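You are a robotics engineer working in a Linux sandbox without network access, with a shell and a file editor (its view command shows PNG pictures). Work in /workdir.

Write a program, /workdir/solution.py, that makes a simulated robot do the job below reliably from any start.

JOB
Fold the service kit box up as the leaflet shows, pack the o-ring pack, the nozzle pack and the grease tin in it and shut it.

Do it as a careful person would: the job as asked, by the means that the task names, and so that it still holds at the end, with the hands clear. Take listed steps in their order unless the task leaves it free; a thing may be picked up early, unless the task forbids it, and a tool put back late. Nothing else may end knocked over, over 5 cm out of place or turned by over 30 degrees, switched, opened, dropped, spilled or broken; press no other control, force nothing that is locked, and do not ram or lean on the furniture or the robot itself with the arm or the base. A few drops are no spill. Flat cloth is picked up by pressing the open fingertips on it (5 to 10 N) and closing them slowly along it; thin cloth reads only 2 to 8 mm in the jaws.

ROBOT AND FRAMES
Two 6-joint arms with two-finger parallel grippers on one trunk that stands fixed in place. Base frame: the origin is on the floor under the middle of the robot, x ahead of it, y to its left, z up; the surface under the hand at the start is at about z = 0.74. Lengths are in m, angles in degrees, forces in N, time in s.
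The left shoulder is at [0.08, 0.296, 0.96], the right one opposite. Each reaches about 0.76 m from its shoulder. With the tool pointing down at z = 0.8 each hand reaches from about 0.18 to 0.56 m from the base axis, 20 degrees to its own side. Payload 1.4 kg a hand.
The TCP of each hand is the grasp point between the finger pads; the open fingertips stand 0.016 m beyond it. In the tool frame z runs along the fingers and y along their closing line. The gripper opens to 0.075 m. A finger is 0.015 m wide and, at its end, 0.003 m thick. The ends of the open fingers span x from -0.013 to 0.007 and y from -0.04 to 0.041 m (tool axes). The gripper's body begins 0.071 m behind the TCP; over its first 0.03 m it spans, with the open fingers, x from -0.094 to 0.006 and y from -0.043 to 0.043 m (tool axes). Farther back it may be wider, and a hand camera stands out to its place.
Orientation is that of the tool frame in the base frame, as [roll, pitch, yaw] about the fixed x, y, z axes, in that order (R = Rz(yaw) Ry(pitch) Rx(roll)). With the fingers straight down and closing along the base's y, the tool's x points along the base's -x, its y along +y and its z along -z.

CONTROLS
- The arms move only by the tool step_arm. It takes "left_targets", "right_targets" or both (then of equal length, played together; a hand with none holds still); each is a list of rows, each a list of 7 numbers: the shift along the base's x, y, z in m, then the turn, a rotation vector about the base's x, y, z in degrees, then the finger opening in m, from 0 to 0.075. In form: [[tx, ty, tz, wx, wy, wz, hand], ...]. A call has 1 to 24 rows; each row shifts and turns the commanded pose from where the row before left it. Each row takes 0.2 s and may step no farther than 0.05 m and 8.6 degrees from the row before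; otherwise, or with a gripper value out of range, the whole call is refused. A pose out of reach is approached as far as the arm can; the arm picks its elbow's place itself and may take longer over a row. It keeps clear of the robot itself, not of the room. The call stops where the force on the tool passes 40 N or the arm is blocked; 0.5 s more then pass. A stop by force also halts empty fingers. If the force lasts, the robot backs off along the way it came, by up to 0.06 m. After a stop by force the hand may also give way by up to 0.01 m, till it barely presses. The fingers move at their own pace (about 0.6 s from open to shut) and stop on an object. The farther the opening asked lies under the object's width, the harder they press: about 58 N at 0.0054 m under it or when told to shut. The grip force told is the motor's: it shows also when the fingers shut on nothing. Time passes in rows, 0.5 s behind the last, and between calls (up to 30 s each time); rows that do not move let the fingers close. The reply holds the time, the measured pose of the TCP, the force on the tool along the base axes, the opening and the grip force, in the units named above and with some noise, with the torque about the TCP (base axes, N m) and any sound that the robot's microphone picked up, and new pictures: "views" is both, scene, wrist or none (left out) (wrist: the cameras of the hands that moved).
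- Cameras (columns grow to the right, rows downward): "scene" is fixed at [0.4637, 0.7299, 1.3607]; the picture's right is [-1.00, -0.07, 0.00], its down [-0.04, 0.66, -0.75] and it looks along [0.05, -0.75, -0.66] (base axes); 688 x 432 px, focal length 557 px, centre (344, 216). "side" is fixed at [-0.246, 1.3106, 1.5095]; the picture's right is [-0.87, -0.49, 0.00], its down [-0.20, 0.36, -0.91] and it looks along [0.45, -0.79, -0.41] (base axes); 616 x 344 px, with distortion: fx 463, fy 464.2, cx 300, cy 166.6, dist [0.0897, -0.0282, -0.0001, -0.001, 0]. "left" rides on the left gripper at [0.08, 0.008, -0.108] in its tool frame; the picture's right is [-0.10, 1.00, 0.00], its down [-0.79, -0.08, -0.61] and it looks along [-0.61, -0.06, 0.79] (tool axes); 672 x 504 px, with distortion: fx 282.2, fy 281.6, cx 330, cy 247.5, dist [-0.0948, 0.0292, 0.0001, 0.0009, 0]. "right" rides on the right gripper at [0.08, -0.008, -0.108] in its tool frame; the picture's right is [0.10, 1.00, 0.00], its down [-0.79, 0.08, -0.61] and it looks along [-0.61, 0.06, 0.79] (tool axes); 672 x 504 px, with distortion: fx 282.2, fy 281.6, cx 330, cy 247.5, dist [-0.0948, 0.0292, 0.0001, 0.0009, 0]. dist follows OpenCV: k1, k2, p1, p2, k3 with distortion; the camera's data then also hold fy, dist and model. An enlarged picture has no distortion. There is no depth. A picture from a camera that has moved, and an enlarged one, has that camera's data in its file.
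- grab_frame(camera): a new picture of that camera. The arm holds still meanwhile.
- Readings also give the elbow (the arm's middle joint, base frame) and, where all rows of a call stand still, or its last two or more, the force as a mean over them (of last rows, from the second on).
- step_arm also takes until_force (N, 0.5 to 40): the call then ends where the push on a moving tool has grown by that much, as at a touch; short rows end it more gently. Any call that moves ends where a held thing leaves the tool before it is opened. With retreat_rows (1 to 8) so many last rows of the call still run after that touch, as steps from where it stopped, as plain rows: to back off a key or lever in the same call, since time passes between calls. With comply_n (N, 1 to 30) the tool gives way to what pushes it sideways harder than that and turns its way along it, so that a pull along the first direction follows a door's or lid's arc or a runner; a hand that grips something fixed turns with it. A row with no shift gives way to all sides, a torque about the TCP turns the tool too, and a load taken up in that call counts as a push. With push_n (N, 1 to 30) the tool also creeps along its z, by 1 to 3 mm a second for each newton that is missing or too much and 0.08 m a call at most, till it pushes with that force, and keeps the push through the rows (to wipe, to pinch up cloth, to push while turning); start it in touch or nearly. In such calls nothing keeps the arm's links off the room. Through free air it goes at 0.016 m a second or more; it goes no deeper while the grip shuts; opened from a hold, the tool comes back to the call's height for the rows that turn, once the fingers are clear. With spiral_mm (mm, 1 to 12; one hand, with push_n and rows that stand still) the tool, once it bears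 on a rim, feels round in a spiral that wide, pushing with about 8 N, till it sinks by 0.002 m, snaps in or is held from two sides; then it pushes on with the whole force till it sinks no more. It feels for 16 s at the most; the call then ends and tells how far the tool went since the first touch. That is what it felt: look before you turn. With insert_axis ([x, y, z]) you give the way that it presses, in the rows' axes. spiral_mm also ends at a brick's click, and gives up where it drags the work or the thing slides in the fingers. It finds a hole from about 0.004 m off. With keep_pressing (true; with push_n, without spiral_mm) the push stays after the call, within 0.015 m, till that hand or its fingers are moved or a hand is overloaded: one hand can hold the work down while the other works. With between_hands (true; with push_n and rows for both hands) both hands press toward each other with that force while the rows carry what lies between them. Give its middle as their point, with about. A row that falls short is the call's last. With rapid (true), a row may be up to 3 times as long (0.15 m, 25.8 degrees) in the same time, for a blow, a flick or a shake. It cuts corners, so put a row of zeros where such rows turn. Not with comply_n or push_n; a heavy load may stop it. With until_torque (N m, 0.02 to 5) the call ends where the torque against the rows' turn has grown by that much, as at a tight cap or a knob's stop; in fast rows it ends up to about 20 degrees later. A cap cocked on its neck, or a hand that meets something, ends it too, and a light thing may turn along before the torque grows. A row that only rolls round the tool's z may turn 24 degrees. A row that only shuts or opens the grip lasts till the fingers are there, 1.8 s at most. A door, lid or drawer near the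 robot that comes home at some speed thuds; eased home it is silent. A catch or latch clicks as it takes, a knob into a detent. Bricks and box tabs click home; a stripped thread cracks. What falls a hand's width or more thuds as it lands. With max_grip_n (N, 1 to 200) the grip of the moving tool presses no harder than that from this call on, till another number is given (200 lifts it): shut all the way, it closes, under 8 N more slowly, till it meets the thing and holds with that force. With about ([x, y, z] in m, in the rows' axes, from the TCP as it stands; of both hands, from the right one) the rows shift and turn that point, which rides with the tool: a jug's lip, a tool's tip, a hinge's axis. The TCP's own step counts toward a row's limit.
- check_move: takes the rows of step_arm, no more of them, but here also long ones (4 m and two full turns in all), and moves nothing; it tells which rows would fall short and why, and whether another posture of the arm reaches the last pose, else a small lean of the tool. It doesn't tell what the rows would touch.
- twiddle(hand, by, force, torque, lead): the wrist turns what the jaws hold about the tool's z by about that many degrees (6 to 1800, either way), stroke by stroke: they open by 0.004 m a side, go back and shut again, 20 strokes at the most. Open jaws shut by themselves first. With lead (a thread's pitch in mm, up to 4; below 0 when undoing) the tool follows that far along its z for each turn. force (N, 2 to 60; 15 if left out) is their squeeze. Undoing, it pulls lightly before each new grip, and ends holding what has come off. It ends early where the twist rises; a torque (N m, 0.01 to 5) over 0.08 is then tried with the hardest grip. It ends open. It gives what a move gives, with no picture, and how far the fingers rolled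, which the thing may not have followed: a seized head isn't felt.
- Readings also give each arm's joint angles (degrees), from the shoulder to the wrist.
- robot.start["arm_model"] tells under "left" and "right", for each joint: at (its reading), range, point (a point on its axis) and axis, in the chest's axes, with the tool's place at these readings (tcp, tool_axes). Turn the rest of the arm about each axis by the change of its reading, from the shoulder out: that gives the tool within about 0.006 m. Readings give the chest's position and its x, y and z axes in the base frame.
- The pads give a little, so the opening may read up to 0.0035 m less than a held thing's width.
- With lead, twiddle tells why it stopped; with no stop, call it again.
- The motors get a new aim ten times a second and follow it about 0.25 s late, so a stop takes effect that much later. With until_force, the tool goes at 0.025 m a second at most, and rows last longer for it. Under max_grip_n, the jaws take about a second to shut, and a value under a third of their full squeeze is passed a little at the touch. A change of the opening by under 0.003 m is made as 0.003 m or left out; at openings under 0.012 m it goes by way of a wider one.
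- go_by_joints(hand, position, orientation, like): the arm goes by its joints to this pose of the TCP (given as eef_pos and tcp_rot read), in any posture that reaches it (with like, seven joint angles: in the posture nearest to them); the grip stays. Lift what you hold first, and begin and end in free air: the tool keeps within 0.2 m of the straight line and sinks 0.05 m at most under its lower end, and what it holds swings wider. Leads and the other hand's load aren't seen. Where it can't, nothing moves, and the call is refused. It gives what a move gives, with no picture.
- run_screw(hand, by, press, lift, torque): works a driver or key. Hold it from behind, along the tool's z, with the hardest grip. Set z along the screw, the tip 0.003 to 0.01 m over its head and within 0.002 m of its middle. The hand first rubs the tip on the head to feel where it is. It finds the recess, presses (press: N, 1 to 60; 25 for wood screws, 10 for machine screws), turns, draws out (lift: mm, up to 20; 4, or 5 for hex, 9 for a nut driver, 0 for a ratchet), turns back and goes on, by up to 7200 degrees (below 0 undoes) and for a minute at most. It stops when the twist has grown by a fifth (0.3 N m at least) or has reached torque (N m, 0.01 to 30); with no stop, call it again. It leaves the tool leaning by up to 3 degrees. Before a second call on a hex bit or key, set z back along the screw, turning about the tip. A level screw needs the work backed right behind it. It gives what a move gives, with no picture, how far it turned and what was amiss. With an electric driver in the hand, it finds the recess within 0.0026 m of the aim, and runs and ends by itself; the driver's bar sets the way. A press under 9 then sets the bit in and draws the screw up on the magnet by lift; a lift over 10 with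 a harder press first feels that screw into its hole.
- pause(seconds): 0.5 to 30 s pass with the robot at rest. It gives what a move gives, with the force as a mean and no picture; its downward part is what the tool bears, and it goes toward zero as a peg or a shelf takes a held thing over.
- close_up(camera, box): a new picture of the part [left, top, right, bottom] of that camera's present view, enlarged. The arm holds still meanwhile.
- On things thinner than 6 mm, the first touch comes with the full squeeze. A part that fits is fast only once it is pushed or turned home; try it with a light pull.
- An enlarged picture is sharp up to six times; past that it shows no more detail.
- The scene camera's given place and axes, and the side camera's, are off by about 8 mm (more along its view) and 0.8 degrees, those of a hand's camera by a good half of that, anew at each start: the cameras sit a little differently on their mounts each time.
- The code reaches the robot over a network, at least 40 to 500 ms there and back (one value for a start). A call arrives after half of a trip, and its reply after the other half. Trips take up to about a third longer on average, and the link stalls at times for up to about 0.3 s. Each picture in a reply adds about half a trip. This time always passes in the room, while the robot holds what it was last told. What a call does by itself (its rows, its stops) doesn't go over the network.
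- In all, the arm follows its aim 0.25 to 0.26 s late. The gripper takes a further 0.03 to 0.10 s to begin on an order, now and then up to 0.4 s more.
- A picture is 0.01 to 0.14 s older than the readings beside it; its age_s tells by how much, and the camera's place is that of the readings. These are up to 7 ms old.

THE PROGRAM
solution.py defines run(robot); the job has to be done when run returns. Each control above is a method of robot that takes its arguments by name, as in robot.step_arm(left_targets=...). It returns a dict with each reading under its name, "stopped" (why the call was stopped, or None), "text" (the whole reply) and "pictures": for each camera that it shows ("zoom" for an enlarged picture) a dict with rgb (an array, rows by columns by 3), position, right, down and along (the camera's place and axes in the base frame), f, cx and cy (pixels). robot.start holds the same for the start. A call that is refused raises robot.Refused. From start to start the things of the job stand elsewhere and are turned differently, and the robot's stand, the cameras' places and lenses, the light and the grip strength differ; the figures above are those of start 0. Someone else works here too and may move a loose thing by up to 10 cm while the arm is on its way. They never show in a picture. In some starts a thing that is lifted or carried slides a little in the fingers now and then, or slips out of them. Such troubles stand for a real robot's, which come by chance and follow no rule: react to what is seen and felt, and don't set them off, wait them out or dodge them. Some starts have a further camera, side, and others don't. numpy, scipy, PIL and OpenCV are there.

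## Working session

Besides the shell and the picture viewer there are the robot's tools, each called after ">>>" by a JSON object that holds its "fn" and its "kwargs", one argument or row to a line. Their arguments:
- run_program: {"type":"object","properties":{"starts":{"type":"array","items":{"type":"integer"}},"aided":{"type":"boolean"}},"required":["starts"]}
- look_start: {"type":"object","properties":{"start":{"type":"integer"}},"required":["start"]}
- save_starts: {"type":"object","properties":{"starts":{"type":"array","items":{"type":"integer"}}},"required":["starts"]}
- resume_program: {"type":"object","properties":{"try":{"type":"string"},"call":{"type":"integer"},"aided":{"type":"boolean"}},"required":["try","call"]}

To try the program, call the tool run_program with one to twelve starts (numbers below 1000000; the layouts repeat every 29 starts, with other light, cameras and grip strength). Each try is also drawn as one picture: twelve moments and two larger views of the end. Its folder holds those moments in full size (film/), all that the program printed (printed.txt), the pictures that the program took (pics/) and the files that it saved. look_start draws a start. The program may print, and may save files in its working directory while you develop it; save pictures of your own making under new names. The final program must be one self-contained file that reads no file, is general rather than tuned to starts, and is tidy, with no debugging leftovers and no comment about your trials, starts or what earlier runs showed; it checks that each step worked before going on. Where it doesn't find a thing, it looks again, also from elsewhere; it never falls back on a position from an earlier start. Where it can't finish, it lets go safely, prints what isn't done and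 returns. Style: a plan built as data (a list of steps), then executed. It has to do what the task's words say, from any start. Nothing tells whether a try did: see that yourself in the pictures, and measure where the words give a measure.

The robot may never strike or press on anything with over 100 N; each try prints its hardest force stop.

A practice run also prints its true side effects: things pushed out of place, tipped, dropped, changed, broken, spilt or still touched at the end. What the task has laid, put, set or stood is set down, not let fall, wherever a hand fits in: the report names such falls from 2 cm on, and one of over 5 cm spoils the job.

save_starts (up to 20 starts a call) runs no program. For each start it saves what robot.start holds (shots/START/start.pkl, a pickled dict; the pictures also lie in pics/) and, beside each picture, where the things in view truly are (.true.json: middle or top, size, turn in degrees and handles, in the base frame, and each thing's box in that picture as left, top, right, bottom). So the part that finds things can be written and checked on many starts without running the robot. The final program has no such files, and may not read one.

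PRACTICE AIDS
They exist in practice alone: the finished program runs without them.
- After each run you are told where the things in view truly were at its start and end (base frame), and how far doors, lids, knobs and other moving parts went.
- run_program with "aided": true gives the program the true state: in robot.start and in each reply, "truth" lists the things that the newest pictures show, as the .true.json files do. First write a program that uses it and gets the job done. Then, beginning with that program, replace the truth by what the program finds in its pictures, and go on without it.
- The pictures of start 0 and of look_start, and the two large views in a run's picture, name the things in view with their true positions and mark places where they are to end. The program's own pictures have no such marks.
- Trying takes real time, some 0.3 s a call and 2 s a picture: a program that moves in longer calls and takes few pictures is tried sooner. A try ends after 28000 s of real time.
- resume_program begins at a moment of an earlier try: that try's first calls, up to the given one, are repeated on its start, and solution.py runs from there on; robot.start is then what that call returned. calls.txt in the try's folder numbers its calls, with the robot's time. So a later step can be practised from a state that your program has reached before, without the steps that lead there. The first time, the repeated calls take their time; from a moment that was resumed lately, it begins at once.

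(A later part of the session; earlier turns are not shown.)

```bash
cd /workdir; ls; wc -l src/*.py exp/dev.py; cat build.sh; cat src/motion.py
```

```text
__pycache__
build.sh
exp
pics
runs
shots
solution.py
src
start0
tmp
    50 src/body.py
    77 src/card.py
   198 src/find.py
   130 src/kin.py
   281 src/motion.py
   398 src/task.py
   279 src/track.py
    57 src/vision.py
   475 src/work.py
   148 exp/dev.py
  2093 total
#!/bin/bash
cd /workdir; cat src/kin.py src/card.py src/vision.py src/motion.py src/body.py src/track.py src/find.py src/work.py src/task.py "$@" > solution.py; python3 -c "import runpy; runpy.run_path('solution.py')['run']" && echo built


# ---------------------------------------------------------------- moving the arms

DOWN = np.diag([-1., 1., -1.])
TIP = np.array([0, 0, .016])
UP = np.array([0, 0, 1.])
OPEN = 0.075


def leaning(roll=0, pitch=0, yaw=0):
    """Tool axes: fingers down, then pointing to the left by roll and ahead by pitch."""
    return rx(roll) @ ry(-pitch) @ rz(yaw) @ DOWN


def tool_at(R, tips):
    return pose(R, tips - R @ TIP)


def read_pose(reply, hand):
    R = Rotation.from_euler("xyz", reply[hand + "_tcp_rot"], degrees=True).as_matrix()
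    return pose(R, reply[hand + "_eef_pos"])


def row_for(d, opening):
    return np.r_[d[:3], np.degrees(d[3:]), np.clip(opening, 0, OPEN)].tolist()


class Trouble(Exception):
    """A step cannot go on as planned."""


class Arm:
    """One arm: its readings, their calibration, and the lead that its soft joints need."""

    FRICTION = np.radians([.43, .45, 1., 1.05, 1.1, .95])
    FRICTION_PER_LOAD = np.radians([0, .16, 0, 0, 0, 0])
    SAG = np.radians([0, -.25, -.15, 0, 0, 0])
    STIFFNESS = np.array([80., 80, 80, 10, 10, 10])
    MOST_LEAD = np.radians(9)
    BACKLASH = np.radians([.13, .1, .04, .06, .07, .08])

    def __init__(self, start, hand):
        self.hand = hand
        self.chain = Chain(start, hand)
        self.q = self.chain.q0
        self.side = np.zeros(6)
        self.push = np.zeros(3)
        self.aim = read_pose(start, hand)
        self.aim_known = False
        self.grip = start[hand + "_opening"]
        self.read(start)
        self.told_mount = inv(self.aim) @ View(start["pictures"][hand]).told
        self.mount = self.told_mount
        self.offsets = np.zeros(6)
        self.base = np.eye(4)
        self.flange = np.eye(4)
        self.shoulder = self.chain.points[0]

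    def read(self, reply):
        self.q = self.chain.ik(read_pose(reply, self.hand), self.q)
        self.opening = reply[self.hand + "_opening"]
        self.force = np.array(reply[self.hand + "_contact_force"])

    def true_pose(self, q, side=0):
        return self.base @ self.chain.fk(q + self.offsets - side * self.BACKLASH) @ self.flange

    @property
    def T(self):
        return self.true_pose(self.q, self.side)

    @property
    def camera(self):
        return self.T @ self.mount

    def joints_for(self, T, q, lean=8):
        """Joint readings for a true pose, which the tool may miss by this lean."""
        goal = inv(self.base) @ T @ inv(self.flange)
        margins = np.radians([4, 4, 4, np.interp(np.degrees(q[2]), (35, 60), (8, 4)), 4, 4])
        q = self.chain.ik(goal, q + self.offsets, self.chain.limits + self.offsets[:, None] + np.outer(margins, [1, -1]))
        d = difference(self.chain.fk(q), goal)
        if np.linalg.norm(d[:3]) > .003 or np.degrees(np.linalg.norm(d[3:])) > lean:
            raise Trouble(f"the {self.hand} hand does not reach {T[:3, 3].round(3)}")
        return q - self.offsets

    def reaches(self, *poses):
        try:
            for T in poses:
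                self.joints_for(T, self.chain.ik(tool_at(DOWN, (.35, T[1, 3], .85)), self.chain.q0), .5)
        except Trouble:
            return False
        return True

    def stiffness(self, shift):
        """The force that the soft joints give for a shift of the tool."""
        J = self.chain.jacobian(self.q)[1][:3]
        return np.linalg.solve(J / self.STIFFNESS @ J.T, shift)

    def shoulder_load(self, q):
        T, P, A = self.chain.frames(q)
        masses = zip((1, .9, .6, .6), ((P[1] + P[2]) / 2, (P[2] + P[3]) / 2, (P[4] + P[5]) / 2, apply(T, [-.044, 0, -.1])))
        return abs(sum(np.cross(p - P[1], [0, 0, -9.8 * m]) @ A[1] for m, p in masses))

    def lead(self, q, side):
        return side * (self.FRICTION + self.FRICTION_PER_LOAD * self.shoulder_load(q)) + self.SAG

    def aims_along(self, ways):
        """The commanded poses that make the tool follow these waypoints, and the last sides."""
        q, side, aims = self.q, self.side.copy(), []
        turned = q - side * self.BACKLASH
        for way in ways:
            q = self.joints_for(way.T, q)
            step = q - turned
            moving = np.abs(step) > np.radians(.06)
            side = np.where(step * side > 0, side, np.where(moving, np.sign(step), side))
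            turned = np.where(step * side > 0, q, turned)
            extra = self.chain.jacobian(q)[1][:3].T @ way.push / self.STIFFNESS
            extra /= max(np.abs(extra).max() / self.MOST_LEAD, 1)
            side = np.where(~moving & (np.abs(extra) > np.radians(.15)), np.sign(extra), side)
            aims.append(self.chain.fk(q + side * self.BACKLASH + self.lead(q, side) + extra))
        return aims, side

    def steps_along(self, ways, speed):
        steps = [Way(self.T, self.grip, self.push)]
        for way in ways:
            steps += steps[-1].steps_to(way, speed)
        return steps[1:]

    def rows_along(self, steps):
        """The rows of step_arm for these steps, and the sides that they leave the joints on.

        The fingers answer sooner than the arm, so they get their orders a row later.
        """
        aims, side = self.aims_along(steps)
        rows, last = [], self.aim
        for aim, opening in zip(aims + aims[-1:], [self.grip] + [way.opening for way in steps]):
            d = difference(last, aim)
            n = int(max(np.linalg.norm(d[:3]) / .048, np.degrees(np.linalg.norm(d[3:])) / 8.4)) + 1
            rows += [row_for(d / n, opening)] * n
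            last = aim
        return rows, side


class Way:
    """A waypoint: true pose of the tool, finger opening, and the push that it is to give."""

    def __init__(self, T, opening=None, push=(0, 0, 0)):
        self.T, self.opening, self.push = T, opening, np.array(push, float)

    def moved(self, shift, push=(0, 0, 0)):
        return Way(pose(self.T[:3, :3], self.T[:3, 3] + shift), self.opening, push)

    def steps_to(self, other, speed):
        """Waypoints a row apart up to the other, the fingertips going straight."""
        tip = pose(None, TIP)
        d = difference(self.T @ tip, other.T @ tip)
        turn = np.linalg.norm(d[3:])
        opening = self.opening if other.opening is None else other.opening
        n = int(max(max(np.linalg.norm(d[:3]), .1 * turn) / (speed * .2), turn / .11,
                    np.linalg.norm(other.push - self.push) / 4)) + 1
        return [Way(shifted(self.T @ tip, d * t) @ inv(tip), self.opening + t * (opening - self.opening),
                    self.push + t * (other.push - self.push)) for t in np.arange(1, n + 1) / n]


class Rig:
    """Both arms and the calls to the robot."""

    def __init__(self, robot):
        self.robot = robot
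        self.reply = robot.start
        self.arms = {hand: Arm(robot.start, hand) for hand in HANDS}
        self.clicks = 0

    @property
    def troubles(self):
        return Trouble, self.robot.Refused

    def take(self, reply):
        self.reply = reply
        self.clicks += reply["text"].count("click")
        for arm in self.arms.values():
            arm.read(reply)
            if reply["stopped"]:
                arm.aim, arm.side, arm.push = read_pose(reply, arm.hand), np.zeros(6), np.zeros(3)
            if reply["stopped"] or f"{arm.hand} hand out of reach" in reply["text"]:
                arm.aim_known = False

    def play(self, rows, **options):
        """Give hands their rows, equally many each. Tells how many were played till the end or a stop."""
        played = 0
        while played < min(map(len, rows.values())):
            parts = {hand + "_targets": part[played:played + 24] for hand, part in rows.items()}
            reply = self.robot.step_arm(**parts, **options)
            last = re.search(r"(?:stopped in|arm can:) row (\d+)", reply["text"])
            count = int(last.group(1)) if last else 24
            for hand, part in rows.items():
                arm = self.arms[hand]
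                for row in part[played:played + count]:
                    arm.aim, arm.grip = shifted(arm.aim, np.r_[row[:3], np.radians(row[3:6])]), row[6]
            played += count
            self.take(reply)
            if any(float(short) > .005 for short in re.findall(r"short by ([\d.]+) m", reply["text"])):
                raise Trouble("a hand fell short of its way")
            if reply["stopped"]:
                break
        return played

    def move(self, paths, speed=.1, **options):
        """Take hands through lists of waypoints, together.

        Card that slides out from between open fingers ends a call too; the move then goes on.
        """
        pressing = {hand: [Way(arm.T, arm.grip, arm.push)] for hand, arm in self.arms.items()
                    if hand not in paths and arm.push.any()}
        paths = {hand: self.arms[hand].steps_along(ways, speed) for hand, ways in paths.items()}
        while True:
            plans = {hand: self.arms[hand].rows_along(ways) for hand, ways in paths.items()}
            count = max(len(rows) for rows, _ in plans.values())
            count += count > 4
            played = self.play({hand: rows + [[0] * 6 + rows[-1][6:]] * (count - len(rows))
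                                for hand, (rows, _) in plans.items()}, **options)
            stopped = self.reply["stopped"]
            if not stopped:
                for hand, (_, sides) in plans.items():
                    self.arms[hand].side, self.arms[hand].push = sides, paths[hand][-1].push
            if not stopped or "until_force" in options:
                return
            if "left the tool" not in stopped or all(self.arms[hand].grip == 0 for hand in paths):
                raise Trouble(stopped)
            if pressing:
                self.move(pressing)
            paths = {hand: ways[min(played, len(ways)) - 1:] for hand, ways in paths.items()}

    def go(self, hand, *ways, speed=.1, **options):
        self.move({hand: ways}, speed, **options)

    def reach(self, hand, *ways, speed=.1, within=.0012):
        """Go through free air and correct what the joints' friction leaves at the end."""
        self.go(hand, *ways, speed=speed)
        for _ in range(4):
            if np.linalg.norm(apply(self.arms[hand].T, TIP) - apply(ways[-1].T, TIP)) < within:
                break
            self.go(hand, ways[-1])

    def follow(self, hand, ways, speed=.04, within=.0015, most=(6, 6, 10)):
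        """Go through waypoints against a load, pushing harder where the tool falls behind."""
        arm, more = self.arms[hand], np.zeros(3)
        for way in ways:
            for _ in range(3):
                self.go(hand, Way(way.T, way.opening, way.push + more), speed=speed)
                error = apply(way.T, TIP) - apply(arm.T, TIP)
                more = np.clip(more + .7 * arm.stiffness(error), np.negative(most), most)
                if np.linalg.norm(error) < within:
                    break

    def reset(self, hand, T):
        """Command a pose outright, so that the aim is known again."""
        arm = self.arms[hand]
        aim = arm.chain.fk(arm.joints_for(T, arm.q))
        reply = self.robot.go_by_joints(
            hand=hand, position=aim[:3, 3].tolist(), like=self.reply[hand + "_joint angles"],
            orientation=Rotation.from_matrix(aim[:3, :3]).as_euler("xyz", degrees=True).tolist())
        arm.aim, arm.side, arm.push, arm.aim_known = aim, np.zeros(6), np.zeros(3), True
        self.take(reply)

    def ease(self):
        """Bring the aims back to where the hands are, so that they push no more."""
        rows = {}
        for hand, arm in self.arms.items():
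            rows[hand] = [row_for(difference(arm.aim, arm.chain.fk(arm.q + arm.SAG)) / 6, arm.grip)] * 6
            arm.side, arm.push = np.zeros(6), np.zeros(3)
        self.play(rows)

    def back_off(self, hand):
        """Let go of the card and draw back along the fingers."""
        arm = self.arms[hand]
        self.grip(hand, min(arm.opening + .012 * (arm.opening > .001), OPEN), max_grip_n=200)
        self.play({hand: [row_for(np.r_[-.035 * arm.T[:3, 2] + .012 * UP, 0, 0, 0] / 4, arm.grip)] * 4})

    def grip(self, hand, opening, **options):
        self.play({hand: [row_for(np.zeros(6), opening)] * 2}, **options)
```

```bash
cd /workdir; sed -n 1,420p src/work.py
```

```text
# ---------------------------------------------------------------- folding

ENDS = {"front": -1, "back": 1}


class Folder:
    """The moves that fold the card. Places are in mm on the flat blank or in the box frame."""

    def __init__(self, rig, box):
        self.rig, self.arms, self.box = rig, rig.arms, box
        self.latched = ()

    @property
    def frame(self):
        """The box frame, turned by quarters so that it runs with the base's axes."""
        return self.box.T @ pose(rz(-90 * round(yaw_of(self.box.T) / 90)))

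    def way(self, R, point, opening, finger=0, push=(0, 0, 0), frame=None):
        """Waypoint with one fingertip (finger = 1 or -1 along the tool's y) or their middle at a point."""
        frame = self.frame if frame is None else frame
        tip = TIP + [0, finger * opening / 2, 0]
        return Way(frame @ pose(R, np.divide(point, 1000) - R @ tip), opening, self.frame[:3, :3] @ push)

    def tip(self, hand, finger=0):
        arm = self.arms[hand]
        return apply(inv(self.frame) @ arm.T, TIP + [0, finger * arm.opening / 2, 0]) * 1000

    def wait(self, seconds):
        self.rig.take(self.rig.robot.pause(seconds=seconds))

    def rise(self, hand, height):
        """Waypoints that take a hand straight up till its fingertips are that high above the table."""
        arm = self.arms[hand]
        here = Way(arm.T, arm.grip)
        return [here, here.moved(UP * max(TABLE + height - apply(arm.T, TIP)[2], 0))]

    def approach(self, hand, way, height=.075, within=.0012):
        """Go over the box to a waypoint, and down to it."""
        above = way.moved(UP * max(TABLE + height - apply(way.T, TIP)[2], 0))
        self.rig.go(hand, *self.rise(hand, height), above, speed=.2)
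        self.rig.reach(hand, way, speed=.08, within=within)

    def park(self, *hands):
        """Take hands up and aside to where their cameras see the box, with the fingers shut."""
        hands = [hand for hand in hands if np.linalg.norm(difference(self.arms[hand].T, PARK[hand])) > .02]
        if hands:
            over = {hand: self.rise(hand, .11) for hand in hands}
            self.rig.move({hand: [*over[hand], Way(PARK[hand], 0.)] for hand in hands}, .2)
        for hand in hands:
            if not self.arms[hand].aim_known:
                self.rig.reset(hand, Way(PARK[hand]).moved(np.array([.01, 0, -.015])).T)
                self.rig.go(hand, Way(PARK[hand], 0.))

    def hold(self, hand, x, y, lean=30, force=18, opening=.07):
        """Pin the card to the table with both fingertips, one behind the other."""
        R = leaning(-SIGN[hand] * lean, 0, -SIGN[hand] * 90)
        touch = 3 + 6.5 * sind(lean)
        self.approach(hand, self.way(R, (x, y, touch + 9), opening), within=.002)
        self.rig.go(hand, self.way(R, (x, y, touch - 2), opening), self.way(R, (x, y, touch), opening, push=-force * UP), speed=.02)

    def pin(self, hand, x, y, lean=25, force=18, top=3):
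        """Pin the card to the table with the shut fingers."""
        R = leaning(-SIGN[hand] * lean, 5)
        self.approach(hand, self.way(R, (x, y, top + 10), 0.), within=.002)
        self.rig.go(hand, self.way(R, (x, y, top - 1), 0.),
                    self.way(R, (x, y, top + 1), 0., push=force * np.array([0, -.18 * SIGN[hand], -1])), speed=.02)

    def carry(self, hand, target, lift=.006):
        """Take the box, which this hand grips, to another place on the table."""
        arm, middle = self.arms[hand], pose(None, (.058, 0, 0))
        grip = inv(self.box.T @ middle) @ arm.T
        d = difference(self.box.T @ middle, target @ middle)
        ways = [Way(shifted(self.box.T @ middle, d * t) @ grip, arm.grip) for t in np.linspace(0, 1, 10)]
        self.rig.go(hand, *[way.moved(UP * lift) for way in ways], speed=.08)
        self.rig.follow(hand, [ways[-1].moved(UP * lift)], within=.003, most=(3, 3, 2))
        self.rig.go(hand, ways[-1], speed=.04)
        self.box.T = arm.T @ inv(middle @ grip)
        self.box.T = pose(rz(yaw_of(self.box.T)), (*self.box.T[:2, 3], TABLE))

    def let_go(self, hand):
        self.rig.go(hand, *self.rise(hand, apply(self.arms[hand].T, TIP)[2] - TABLE + .018), speed=.04)

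    # The sides. A flap that lies flat gives a finger no way under it. So it is pinned, and the
    # rest of the blank is tilted about its crease, after which it stands up a little.

    def lift_edge(self, hand, hinge, span, push, top=50, opening=.036, rolls=(-10, 16)):
        """Lift an edge on this hand's side with a fingertip, about a crease that is pinned."""
        s = SIGN[hand]

        def on_edge(angle, push, out=0, up=0):
            R = leaning(s * np.interp(angle, (0, top), rolls), .25 * angle)
            point = (0, s * (hinge + span * cosd(angle) + out), span * sind(angle) + up)
            return self.way(R, point, opening, s, (0, -s * push * cosd(angle), -push * sind(angle) - 2 * (angle + up == 0)))

        self.approach(hand, on_edge(0, 0, 5, 8))
        self.rig.go(hand, on_edge(0, 0, 5, .1), on_edge(0, 0, 5), on_edge(0, 1), on_edge(0, push), speed=.02)
        self.rig.go(hand, *[on_edge(a, push) for a in np.linspace(0, top, 11)[1:]], speed=.07)
        self.wait(8)
        self.rig.go(hand, *[on_edge(a, .6 * push) for a in np.linspace(top, 15, 8)[1:]], on_edge(10, 0), on_edge(10, 0, 15, 1), speed=.07)

    def flap_frame(self, hand, flap, angles, still="floor"):
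        """Frame on a flap's crease that runs with the base's axes if the flap lies flat on this hand's side."""
        point, axis = hinge_line(flap)
        x = SIGN[hand] * axis
        return self.box.bent(angles, still).frames()[flap] @ pose(np.c_[x, np.cross(UP, x), UP], point)

    def on_flap(self, hand, flap, angles, radius, pitch=0, opening=0., press=0, still="floor", along=0, push=(0, 0, 0)):
        """Waypoint in line with a flap, the card being bent to these angles."""
        s = SIGN[hand]
        return self.way(leaning(-s * 90, pitch), (along, s * radius, 0), opening, 0, push - press * UP,
                        self.flap_frame(hand, flap, angles, still))

    def on_side(self, hand, *args, **more):
        return self.on_flap(hand, hand + " side", *args, **more)

    def swing_side(self, hand, end, radius, pitch=0, press=0):
        start = self.box.angles[hand + " side"]
        angles = np.linspace(start, end, int(abs(end - start) / 9) + 2)[1:]
        self.rig.go(hand, *[self.on_side(hand, {hand + " side": a}, radius, pitch, 0., press) for a in angles], speed=.08)
        self.box.angles[hand + " side"] = end

    def take_flap(self, hand, flap, width, crease):
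        """Slide a finger under a flap that stands up a little on a crease, and grip it."""
        s, opening = SIGN[hand], .014
        slope = max(38, self.box.angles[crease])
        R = leaning(s * (slope - 90))
        edge = apply(inv(self.frame) @ self.flap_frame(hand, flap, {}), (0, s * width / 1000, 0)) * 1000 - [0, 0, 1.5]
        depth = min((edge[2] + 1.5 - 4) / sind(slope) + 2, 20)
        under = edge + R[:, 2] * depth
        under[2] = max(under[2] - 2, 4)
        self.approach(hand, self.way(R, (0, edge[1] + s * 8, under[2]), opening, s))
        self.rig.go(hand, self.way(R, under, opening, s), speed=.02)
        self.rig.go(hand, self.on_flap(hand, flap, {crease: slope}, width - depth, 0, opening), speed=.03)
        self.rig.grip(hand, 0.)
        self.box.angles[crease] = slope
        return width - depth

    def take_side(self, hand):
        """Grip a side, and raise it if it hardly stands up. Tells how far from its crease it is held."""
        side = hand + " side"
        if self.box.angles[side] > 35:
            self.approach(hand, self.on_side(hand, {}, 60, 0, .026), within=.003)
            self.rig.reach(hand, self.on_side(hand, {}, 20, 0, .026), speed=.05)
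            self.rig.grip(hand, 0.)
            return 20
        radius = self.take_flap(hand, side, 45.3, side)
        self.swing_side(hand, 105, radius, 0, 2)
        self.swing_side(hand, 50, radius)
        return radius

    def lift_right_side(self):
        self.hold("right", 0, -112, 20)
        self.lift_edge("left", -86.5, 218.3, 6)
        self.let_go("right")
        self.box.angles["right side"] = 10

    def lift_left_side(self):
        radius = self.take_side("right")
        self.swing_side("right", 50, radius)
        self.hold("left", 0, 112, 20)
        self.tilt_by_side("right", radius)
        self.box.angles["left side"] = 12
        self.park("left")
        self.set_side("right")

    def stand_side(self, hand):
        self.take_side(hand)
        self.set_side(hand)

    def tilt_by_side(self, hand, radius):
        """Tilt the blank by the side that this hand grips, while the other side is pinned."""
        far = OTHER[hand] + " side"
        up = [self.on_side(hand, {far: a, hand + " side": 50 - .4 * a}, radius, 0, still=far) for a in range(0, 57, 7)]
        self.rig.go(hand, *up[1:], speed=.08)
        self.wait(8)
        self.rig.go(hand, *up[:1:-1], speed=.08)
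        self.let_go(OTHER[hand])
        self.rig.go(hand, up[0], speed=.08)

    def set_side(self, hand):
        """Bend a raised side well over, so that it springs back to upright."""
        radius, pitch = 22, 33
        self.rig.grip(hand, .016)
        self.rig.reach(hand, self.on_side(hand, {}, radius, pitch, .016))
        self.rig.grip(hand, 0.)
        self.swing_side(hand, 141, radius, pitch, 3)
        self.wait(20)
        self.swing_side(hand, 83, radius, pitch)
        self.rig.grip(hand, .02)
        self.rig.go(hand, self.on_side(hand, {}, 60, pitch, .02))

    # The ears. A fresh crease is stiffer than the side's folded one, so it is first bent in the
    # grip; then the ear is swept round and pinched toward the side.

    def crease_ear(self, hand, end):
        s, e, ear = SIGN[hand], ENDS[end], f"{hand} {end} ear"

        def on_ear(angle, side, opening=0., height=26):
            frame = self.box.bent({ear: angle, hand + " side": side}).frames()[ear]
            return self.way(leaning(-s * 90, 13 * e), (e * 98, s * (86.5 + height), 1.5), opening, frame=frame)

        angle, side = self.box.angles[ear], self.box.angles[hand + " side"]
        self.approach(hand, on_ear(angle, side, .024), within=.002)
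        self.rig.grip(hand, 0.)
        self.rig.go(hand, *[on_ear(a, 88) for a in np.linspace(angle, 68, 8)[1:]], on_ear(55, 88), on_ear(42, 86), speed=.08)
        self.rig.grip(hand, .02)
        self.box.angles[ear] = 32

    def set_ear(self, hand, end, over):
        s, e, ear = SIGN[hand], ENDS[end], f"{hand} {end} ear"
        hinge = np.array([e * 65.7, s * 86.5])
        finger = np.array([(x, -s * y, z - 16) for z, flare, thick in FINGER_SECTIONS for x in (flare, 6.5) for y in (0, thick)])
        finger = np.vstack([np.linspace(a, b, 8) for a, b in zip(finger, finger[4:])])

        def behind(angle, push=0, clear=0):
            def by(angles, values):
                return np.interp(angle, angles, values)

            R = leaning(0, 12 if e > 0 else by((50, 100), (-13, 0)))
            along, ahead = np.array([e * cosd(angle), -s * sind(angle)]), np.array([-e * sind(angle), -s * cosd(angle)])
            corners = finger @ R.T
            front = (corners[corners[:, 2] < 16, :2] @ ahead).max()
            point = hinge + along * by((90, 130), (40, 33 + 3 * e)) - ahead * (1.5 + front + clear)
            gap = by((70, 105), (104, 88.5)) - s * point[1]
            return self.way(R, (*point, 27), gap / 1000, -s, (*ahead * push * by((40, 70, 100, 130), (0, 1, 1, 0)), 0))

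        angle = self.box.angles[ear]
        self.approach(hand, behind(angle, clear=12), within=.002)
        self.rig.go(hand, *[behind(a, 1) for a in np.linspace(angle, over, 13)], speed=.04)
        self.wait(15)
        self.rig.go(hand, *[behind(a) for a in np.linspace(over, 78, 9)[1:]], speed=.05)
        self.box.angles[ear] = 92

    def fold_ear(self, hand, end):
        angle = self.box.angles[f"{hand} {end} ear"]
        self.hold(OTHER[hand], 60 if end == "front" else -12, -55 * SIGN[hand], opening=.06)
        if angle < 22:
            self.crease_ear(hand, end)
        self.set_ear(hand, end, 155 if angle < 55 else 165)
        self.rig.go(hand, *self.rise(hand, .1))
        self.let_go(OTHER[hand])

    # The front, with the box turned so that it lies to the left.

    def turn_box(self, target):
        """Carry the box by its left side, which gives, so that the floor stays a little behind."""
        radius = self.take_side("left")
        self.swing_side("left", 100, radius)
        self.carry("left", target @ pose(None, (0, .013, 0)))
        self.rig.grip("left", .026)
        self.box.T = target
        self.box.angles["left side"] = 84

    def lift_front(self):
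        self.pin("right", 0, 0, 35)
        self.lift_edge("left", 69.1, 94.7, 9)
        self.box.angles["front wall"] = 13

    def roll_front(self, over=112):
        """Raise the front wall, grip its flap right down to the upper crease and bend that."""
        self.pin("right", 0, -25, 35)
        radius = self.take_flap("left", "inner wall", 42.9, "front wall")
        angles = np.linspace(self.box.angles["front wall"], 85, 7)[1:]
        self.rig.go("left", *[self.on_flap("left", "inner wall", {"front wall": a}, radius, 0, 0., 1) for a in angles], speed=.06)

        def on_top(angle, press=0, opening=0.):
            return self.on_flap("left", "wall top", {"front wall": max(85 - angle, 3), "wall top": angle}, 2.5, 0, opening, press)

        self.rig.grip("left", .014)
        self.rig.reach("left", on_top(0, 0, .014), speed=.04)
        self.rig.grip("left", 0.)
        self.rig.go("left", *[on_top(a, min(a / 4, 5)) for a in np.linspace(0, 82, 11)[1:]], speed=.05)
        self.park("right")
        self.rig.go("left", *[on_top(a, 5) for a in np.linspace(82, over, 6)[1:]], speed=.05)
        self.wait(15)
        self.rig.go("left", *[on_top(a, 2) for a in np.linspace(over, 70, 7)[1:]], speed=.06)
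        self.rig.grip("left", .03)
        self.rig.go("left", *self.rise("left", .09))
        self.box.angles |= {"front wall": 12, "wall top": 62}

    def lock_front(self):
        """Fold the inner wall down over the ears and work its tabs into the floor's slots till both click."""
        clicks, self.latched = self.rig.clicks, ()
        self.pin("right", 0, -25, 35)
        self.raise_front()
        self.rig.go("left", self.over_front(48), speed=.03)
        self.rig.follow("left", [self.over_front(a) for a in (55, 70, 85, 95, 105, 115, 130, 145, 158)], .03)
        self.rig.grip("left", .026)
        self.rig.go("left", self.way(leaning(), (0, 71, 14), .026, 1), speed=.02)
        for presses in range(1, 6):
            self.press_front()
            if presses > 1 and self.rig.clicks >= clicks + 2:
                break
        self.rig.grip("left", .03)
        self.box.angles |= {"front wall": 89, "wall top": 87, "inner wall": 93}
        self.latched = ("wall top", "inner wall") if self.rig.clicks >= clicks + 2 else ()

    def press_front(self):
        """Pinch the double wall, bear down on it, and ease the pinch till the fingers wipe down it."""
        self.rig.grip("left", 0., max_grip_n=200)
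        self.rig.go("left", self.way(leaning(), (0, 65.6, 12), 0., 0, -12 * UP), speed=.03)
        for force in (15, 8, 4):
            self.rig.grip("left", 0., max_grip_n=force)
        self.rig.go("left", Way(self.arms["left"].T, 0.))
        self.rig.grip("left", .018, max_grip_n=200)
        self.rig.reach("left", self.way(leaning(), (0, 65.6, 16), .018), speed=.02)

    def behind_front(self, angle, push=0, out=0):
        """The outer finger under or behind the front wall, the inner one high over the flap."""
        R = leaning(np.interp(angle, (40, 85), (-40, -50)))
        along, outward = np.array([0, cosd(angle), sind(angle)]), np.array([0, sind(angle), -cosd(angle)])
        face = np.array([0, 69.1, 1.5]) + 1.5 * outward
        corner = face + 47 * along
        point = face + 39 * along if angle > 50 else corner + R[:, 2] * min(10.5, (corner[2] - 4) / sind(50))
        return self.way(R, point + [0, out, 0], OPEN, 1, -push * outward)

    def raise_front(self):
        """Wedge the outer finger under the front wall and push it upright."""
        angle = self.box.angles["front wall"]
        self.approach("left", self.behind_front(angle, out=12))
        self.rig.go("left", *[self.behind_front(a, min(3.5, (a - angle) / 6)) for a in np.linspace(angle, 88, 13)], speed=.05)

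    def over_front(self, angle, front=89):
        """The outer finger behind the upright front wall, the inner one on the inner wall."""
        top = min(angle, 90)
        frames = self.box.bent({"front wall": front, "wall top": top, "inner wall": angle - top}).frames()
        inner = apply(inv(self.frame) @ frames["inner wall"], (-.152, 0, 0)) * 1000
        height = min(inner[2], 40)
        across = np.array([0, 70.6 + height * cosd(front), height]) - inner
        R = leaning(np.degrees(np.arctan2(across[2], across[1])))
        push = 0, np.interp(angle, (60, 95), (-3.5, -.5)), -np.interp(angle, (60, 90, 105, 180), (0, 4, 8, 6))
        return self.way(R, inner, np.linalg.norm(across) / 1000, -1, push)

    # The lid, which lies to the right.

    def on_front(self, opening=0., tip=0):
        """Waypoint astride the finished front wall, the box being tipped over its foot."""
        return self.way(leaning(), (0, 65.6, 24), opening, frame=self.tipping(tip) @ self.frame)

    def grip_front(self):
        self.approach("left", self.on_front(.035))
        self.rig.grip("left", 0.)

    def shift_tray(self, target):
        self.grip_front()
        self.carry("left", target, .003)
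        self.rig.grip("left", .035)

    def tipping(self, angle):
        return turn_about(self.box.at(-70.6, 0, 0), -self.box.T[:3, 1], np.radians(angle))

    def on_wing(self, side, angle, back, opening=0., out=0, tip=0, push=0):
        """Waypoint that takes a wing by its end, the fingers pointing along its crease."""
        s, wing = SIGN[side], side + " wing"
        frames = self.box.bent({wing: angle, "back wall": back}).frames()
        R = rz(s * 10) @ np.array([[0, 0, -1], [-s, 0, 0], [0, s, 0]])
        way = self.way(R, (209 + out, s * 110, 1.5), opening, frame=self.tipping(tip) @ frames[wing])
        way.push = push * frames["lid"][:3, :3] @ (1, 0, 1)
        return way

    def take_wing(self, side, angle, tip=0):
        back, now = self.box.angles["back wall"], self.box.angles[side + " wing"]
        lag = apply(self.on_wing(side, now, back, tip=tip).T, TIP) - apply(self.on_wing(side, angle, back, tip=tip).T, TIP)
        self.approach("right", self.on_wing(side, angle + 14, back, .04, 42, tip).moved(lag), .12, .004)
        self.rig.reach("right", self.on_wing(side, angle, back, .04, 0, tip).moved(lag), within=.002)
        self.rig.grip("right", 0.)

    def raise_back(self):
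        """Tip the box till a finger fits under a wing, and hold the lid up while the box goes down."""
        self.rig.go("left", *[self.on_front(tip=a) for a in (7, 14, 20)])
        self.take_wing("left", 18, 20)
        steps = np.linspace(0, 1, 9)[1:]
        self.rig.move({"left": [self.on_front(tip=20 - 20 * t) for t in steps],
                       "right": [self.on_wing("left", 18, 32 * t, tip=20 - 20 * t, push=2) for t in steps]})
        self.box.angles["back wall"] = 32

    def set_wing(self, side, start, high, over=150):
        """Twist the gripped wing well over, while the back wall goes up to high."""
        back = self.box.angles["back wall"]
        angles = np.linspace(start, over, 14)
        self.rig.go("right", *[self.on_wing(side, a, np.interp(a, (start, 90, over), (back, 48, high)), push=2.5) for a in angles])
        self.wait(15)
        self.rig.go("right", *[self.on_wing(side, a, b) for a, b in np.linspace((over, high), (88, 35), 7)[1:]])
        self.rig.grip("right", .03)
        self.rig.go("right", self.on_wing(side, 88, 35, .03, 85))
        self.box.angles |= {side + " wing": 88, "back wall": 33}

    def fold_wing(self, side):
        """The left hand holds the tray while the right one bends a wing."""
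        start, high = (18, 76) if side == "left" else (27, 68)
        start = max(start, self.box.angles[side + " wing"])
        self.grip_front()
        if self.box.angles["back wall"] < 20:
            self.raise_back()
        else:
            self.take_wing(side, start)
        self.set_wing(side, start, high)
        self.rig.grip("left", .035)

    def bend_tuck(self, over=105):
        """Take the tuck and lower the lid under it, which bends its crease."""
        back = self.box.angles["back wall"]

        def on_tuck(angle, opening=0., radius=20):
            angles = {"tuck": angle, "back wall": np.interp(angle, (0, 30, over), (back, back - 5, 22))}
            return self.on_flap("right", "tuck", angles, radius, 27, opening)

        angle = self.box.angles["tuck"]
        self.grip_front()
        self.approach("right", on_tuck(angle, .04, 55), .12, .004)
        self.rig.reach("right", on_tuck(angle, .04), within=.002)
        self.rig.grip("right", 0.)
        self.rig.go("right", *[on_tuck(a) for a in np.linspace(angle, over, 10)[1:]])
        self.wait(10)
        self.rig.go("right", *[self.on_flap("right", "tuck", {"tuck": a, "back wall": b}, 20, 27)
                               for a, b in np.linspace((over, 22), (60, back), 6)[1:]])
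        self.rig.grip("right", .03)
        self.box.angles["tuck"] = 60
```

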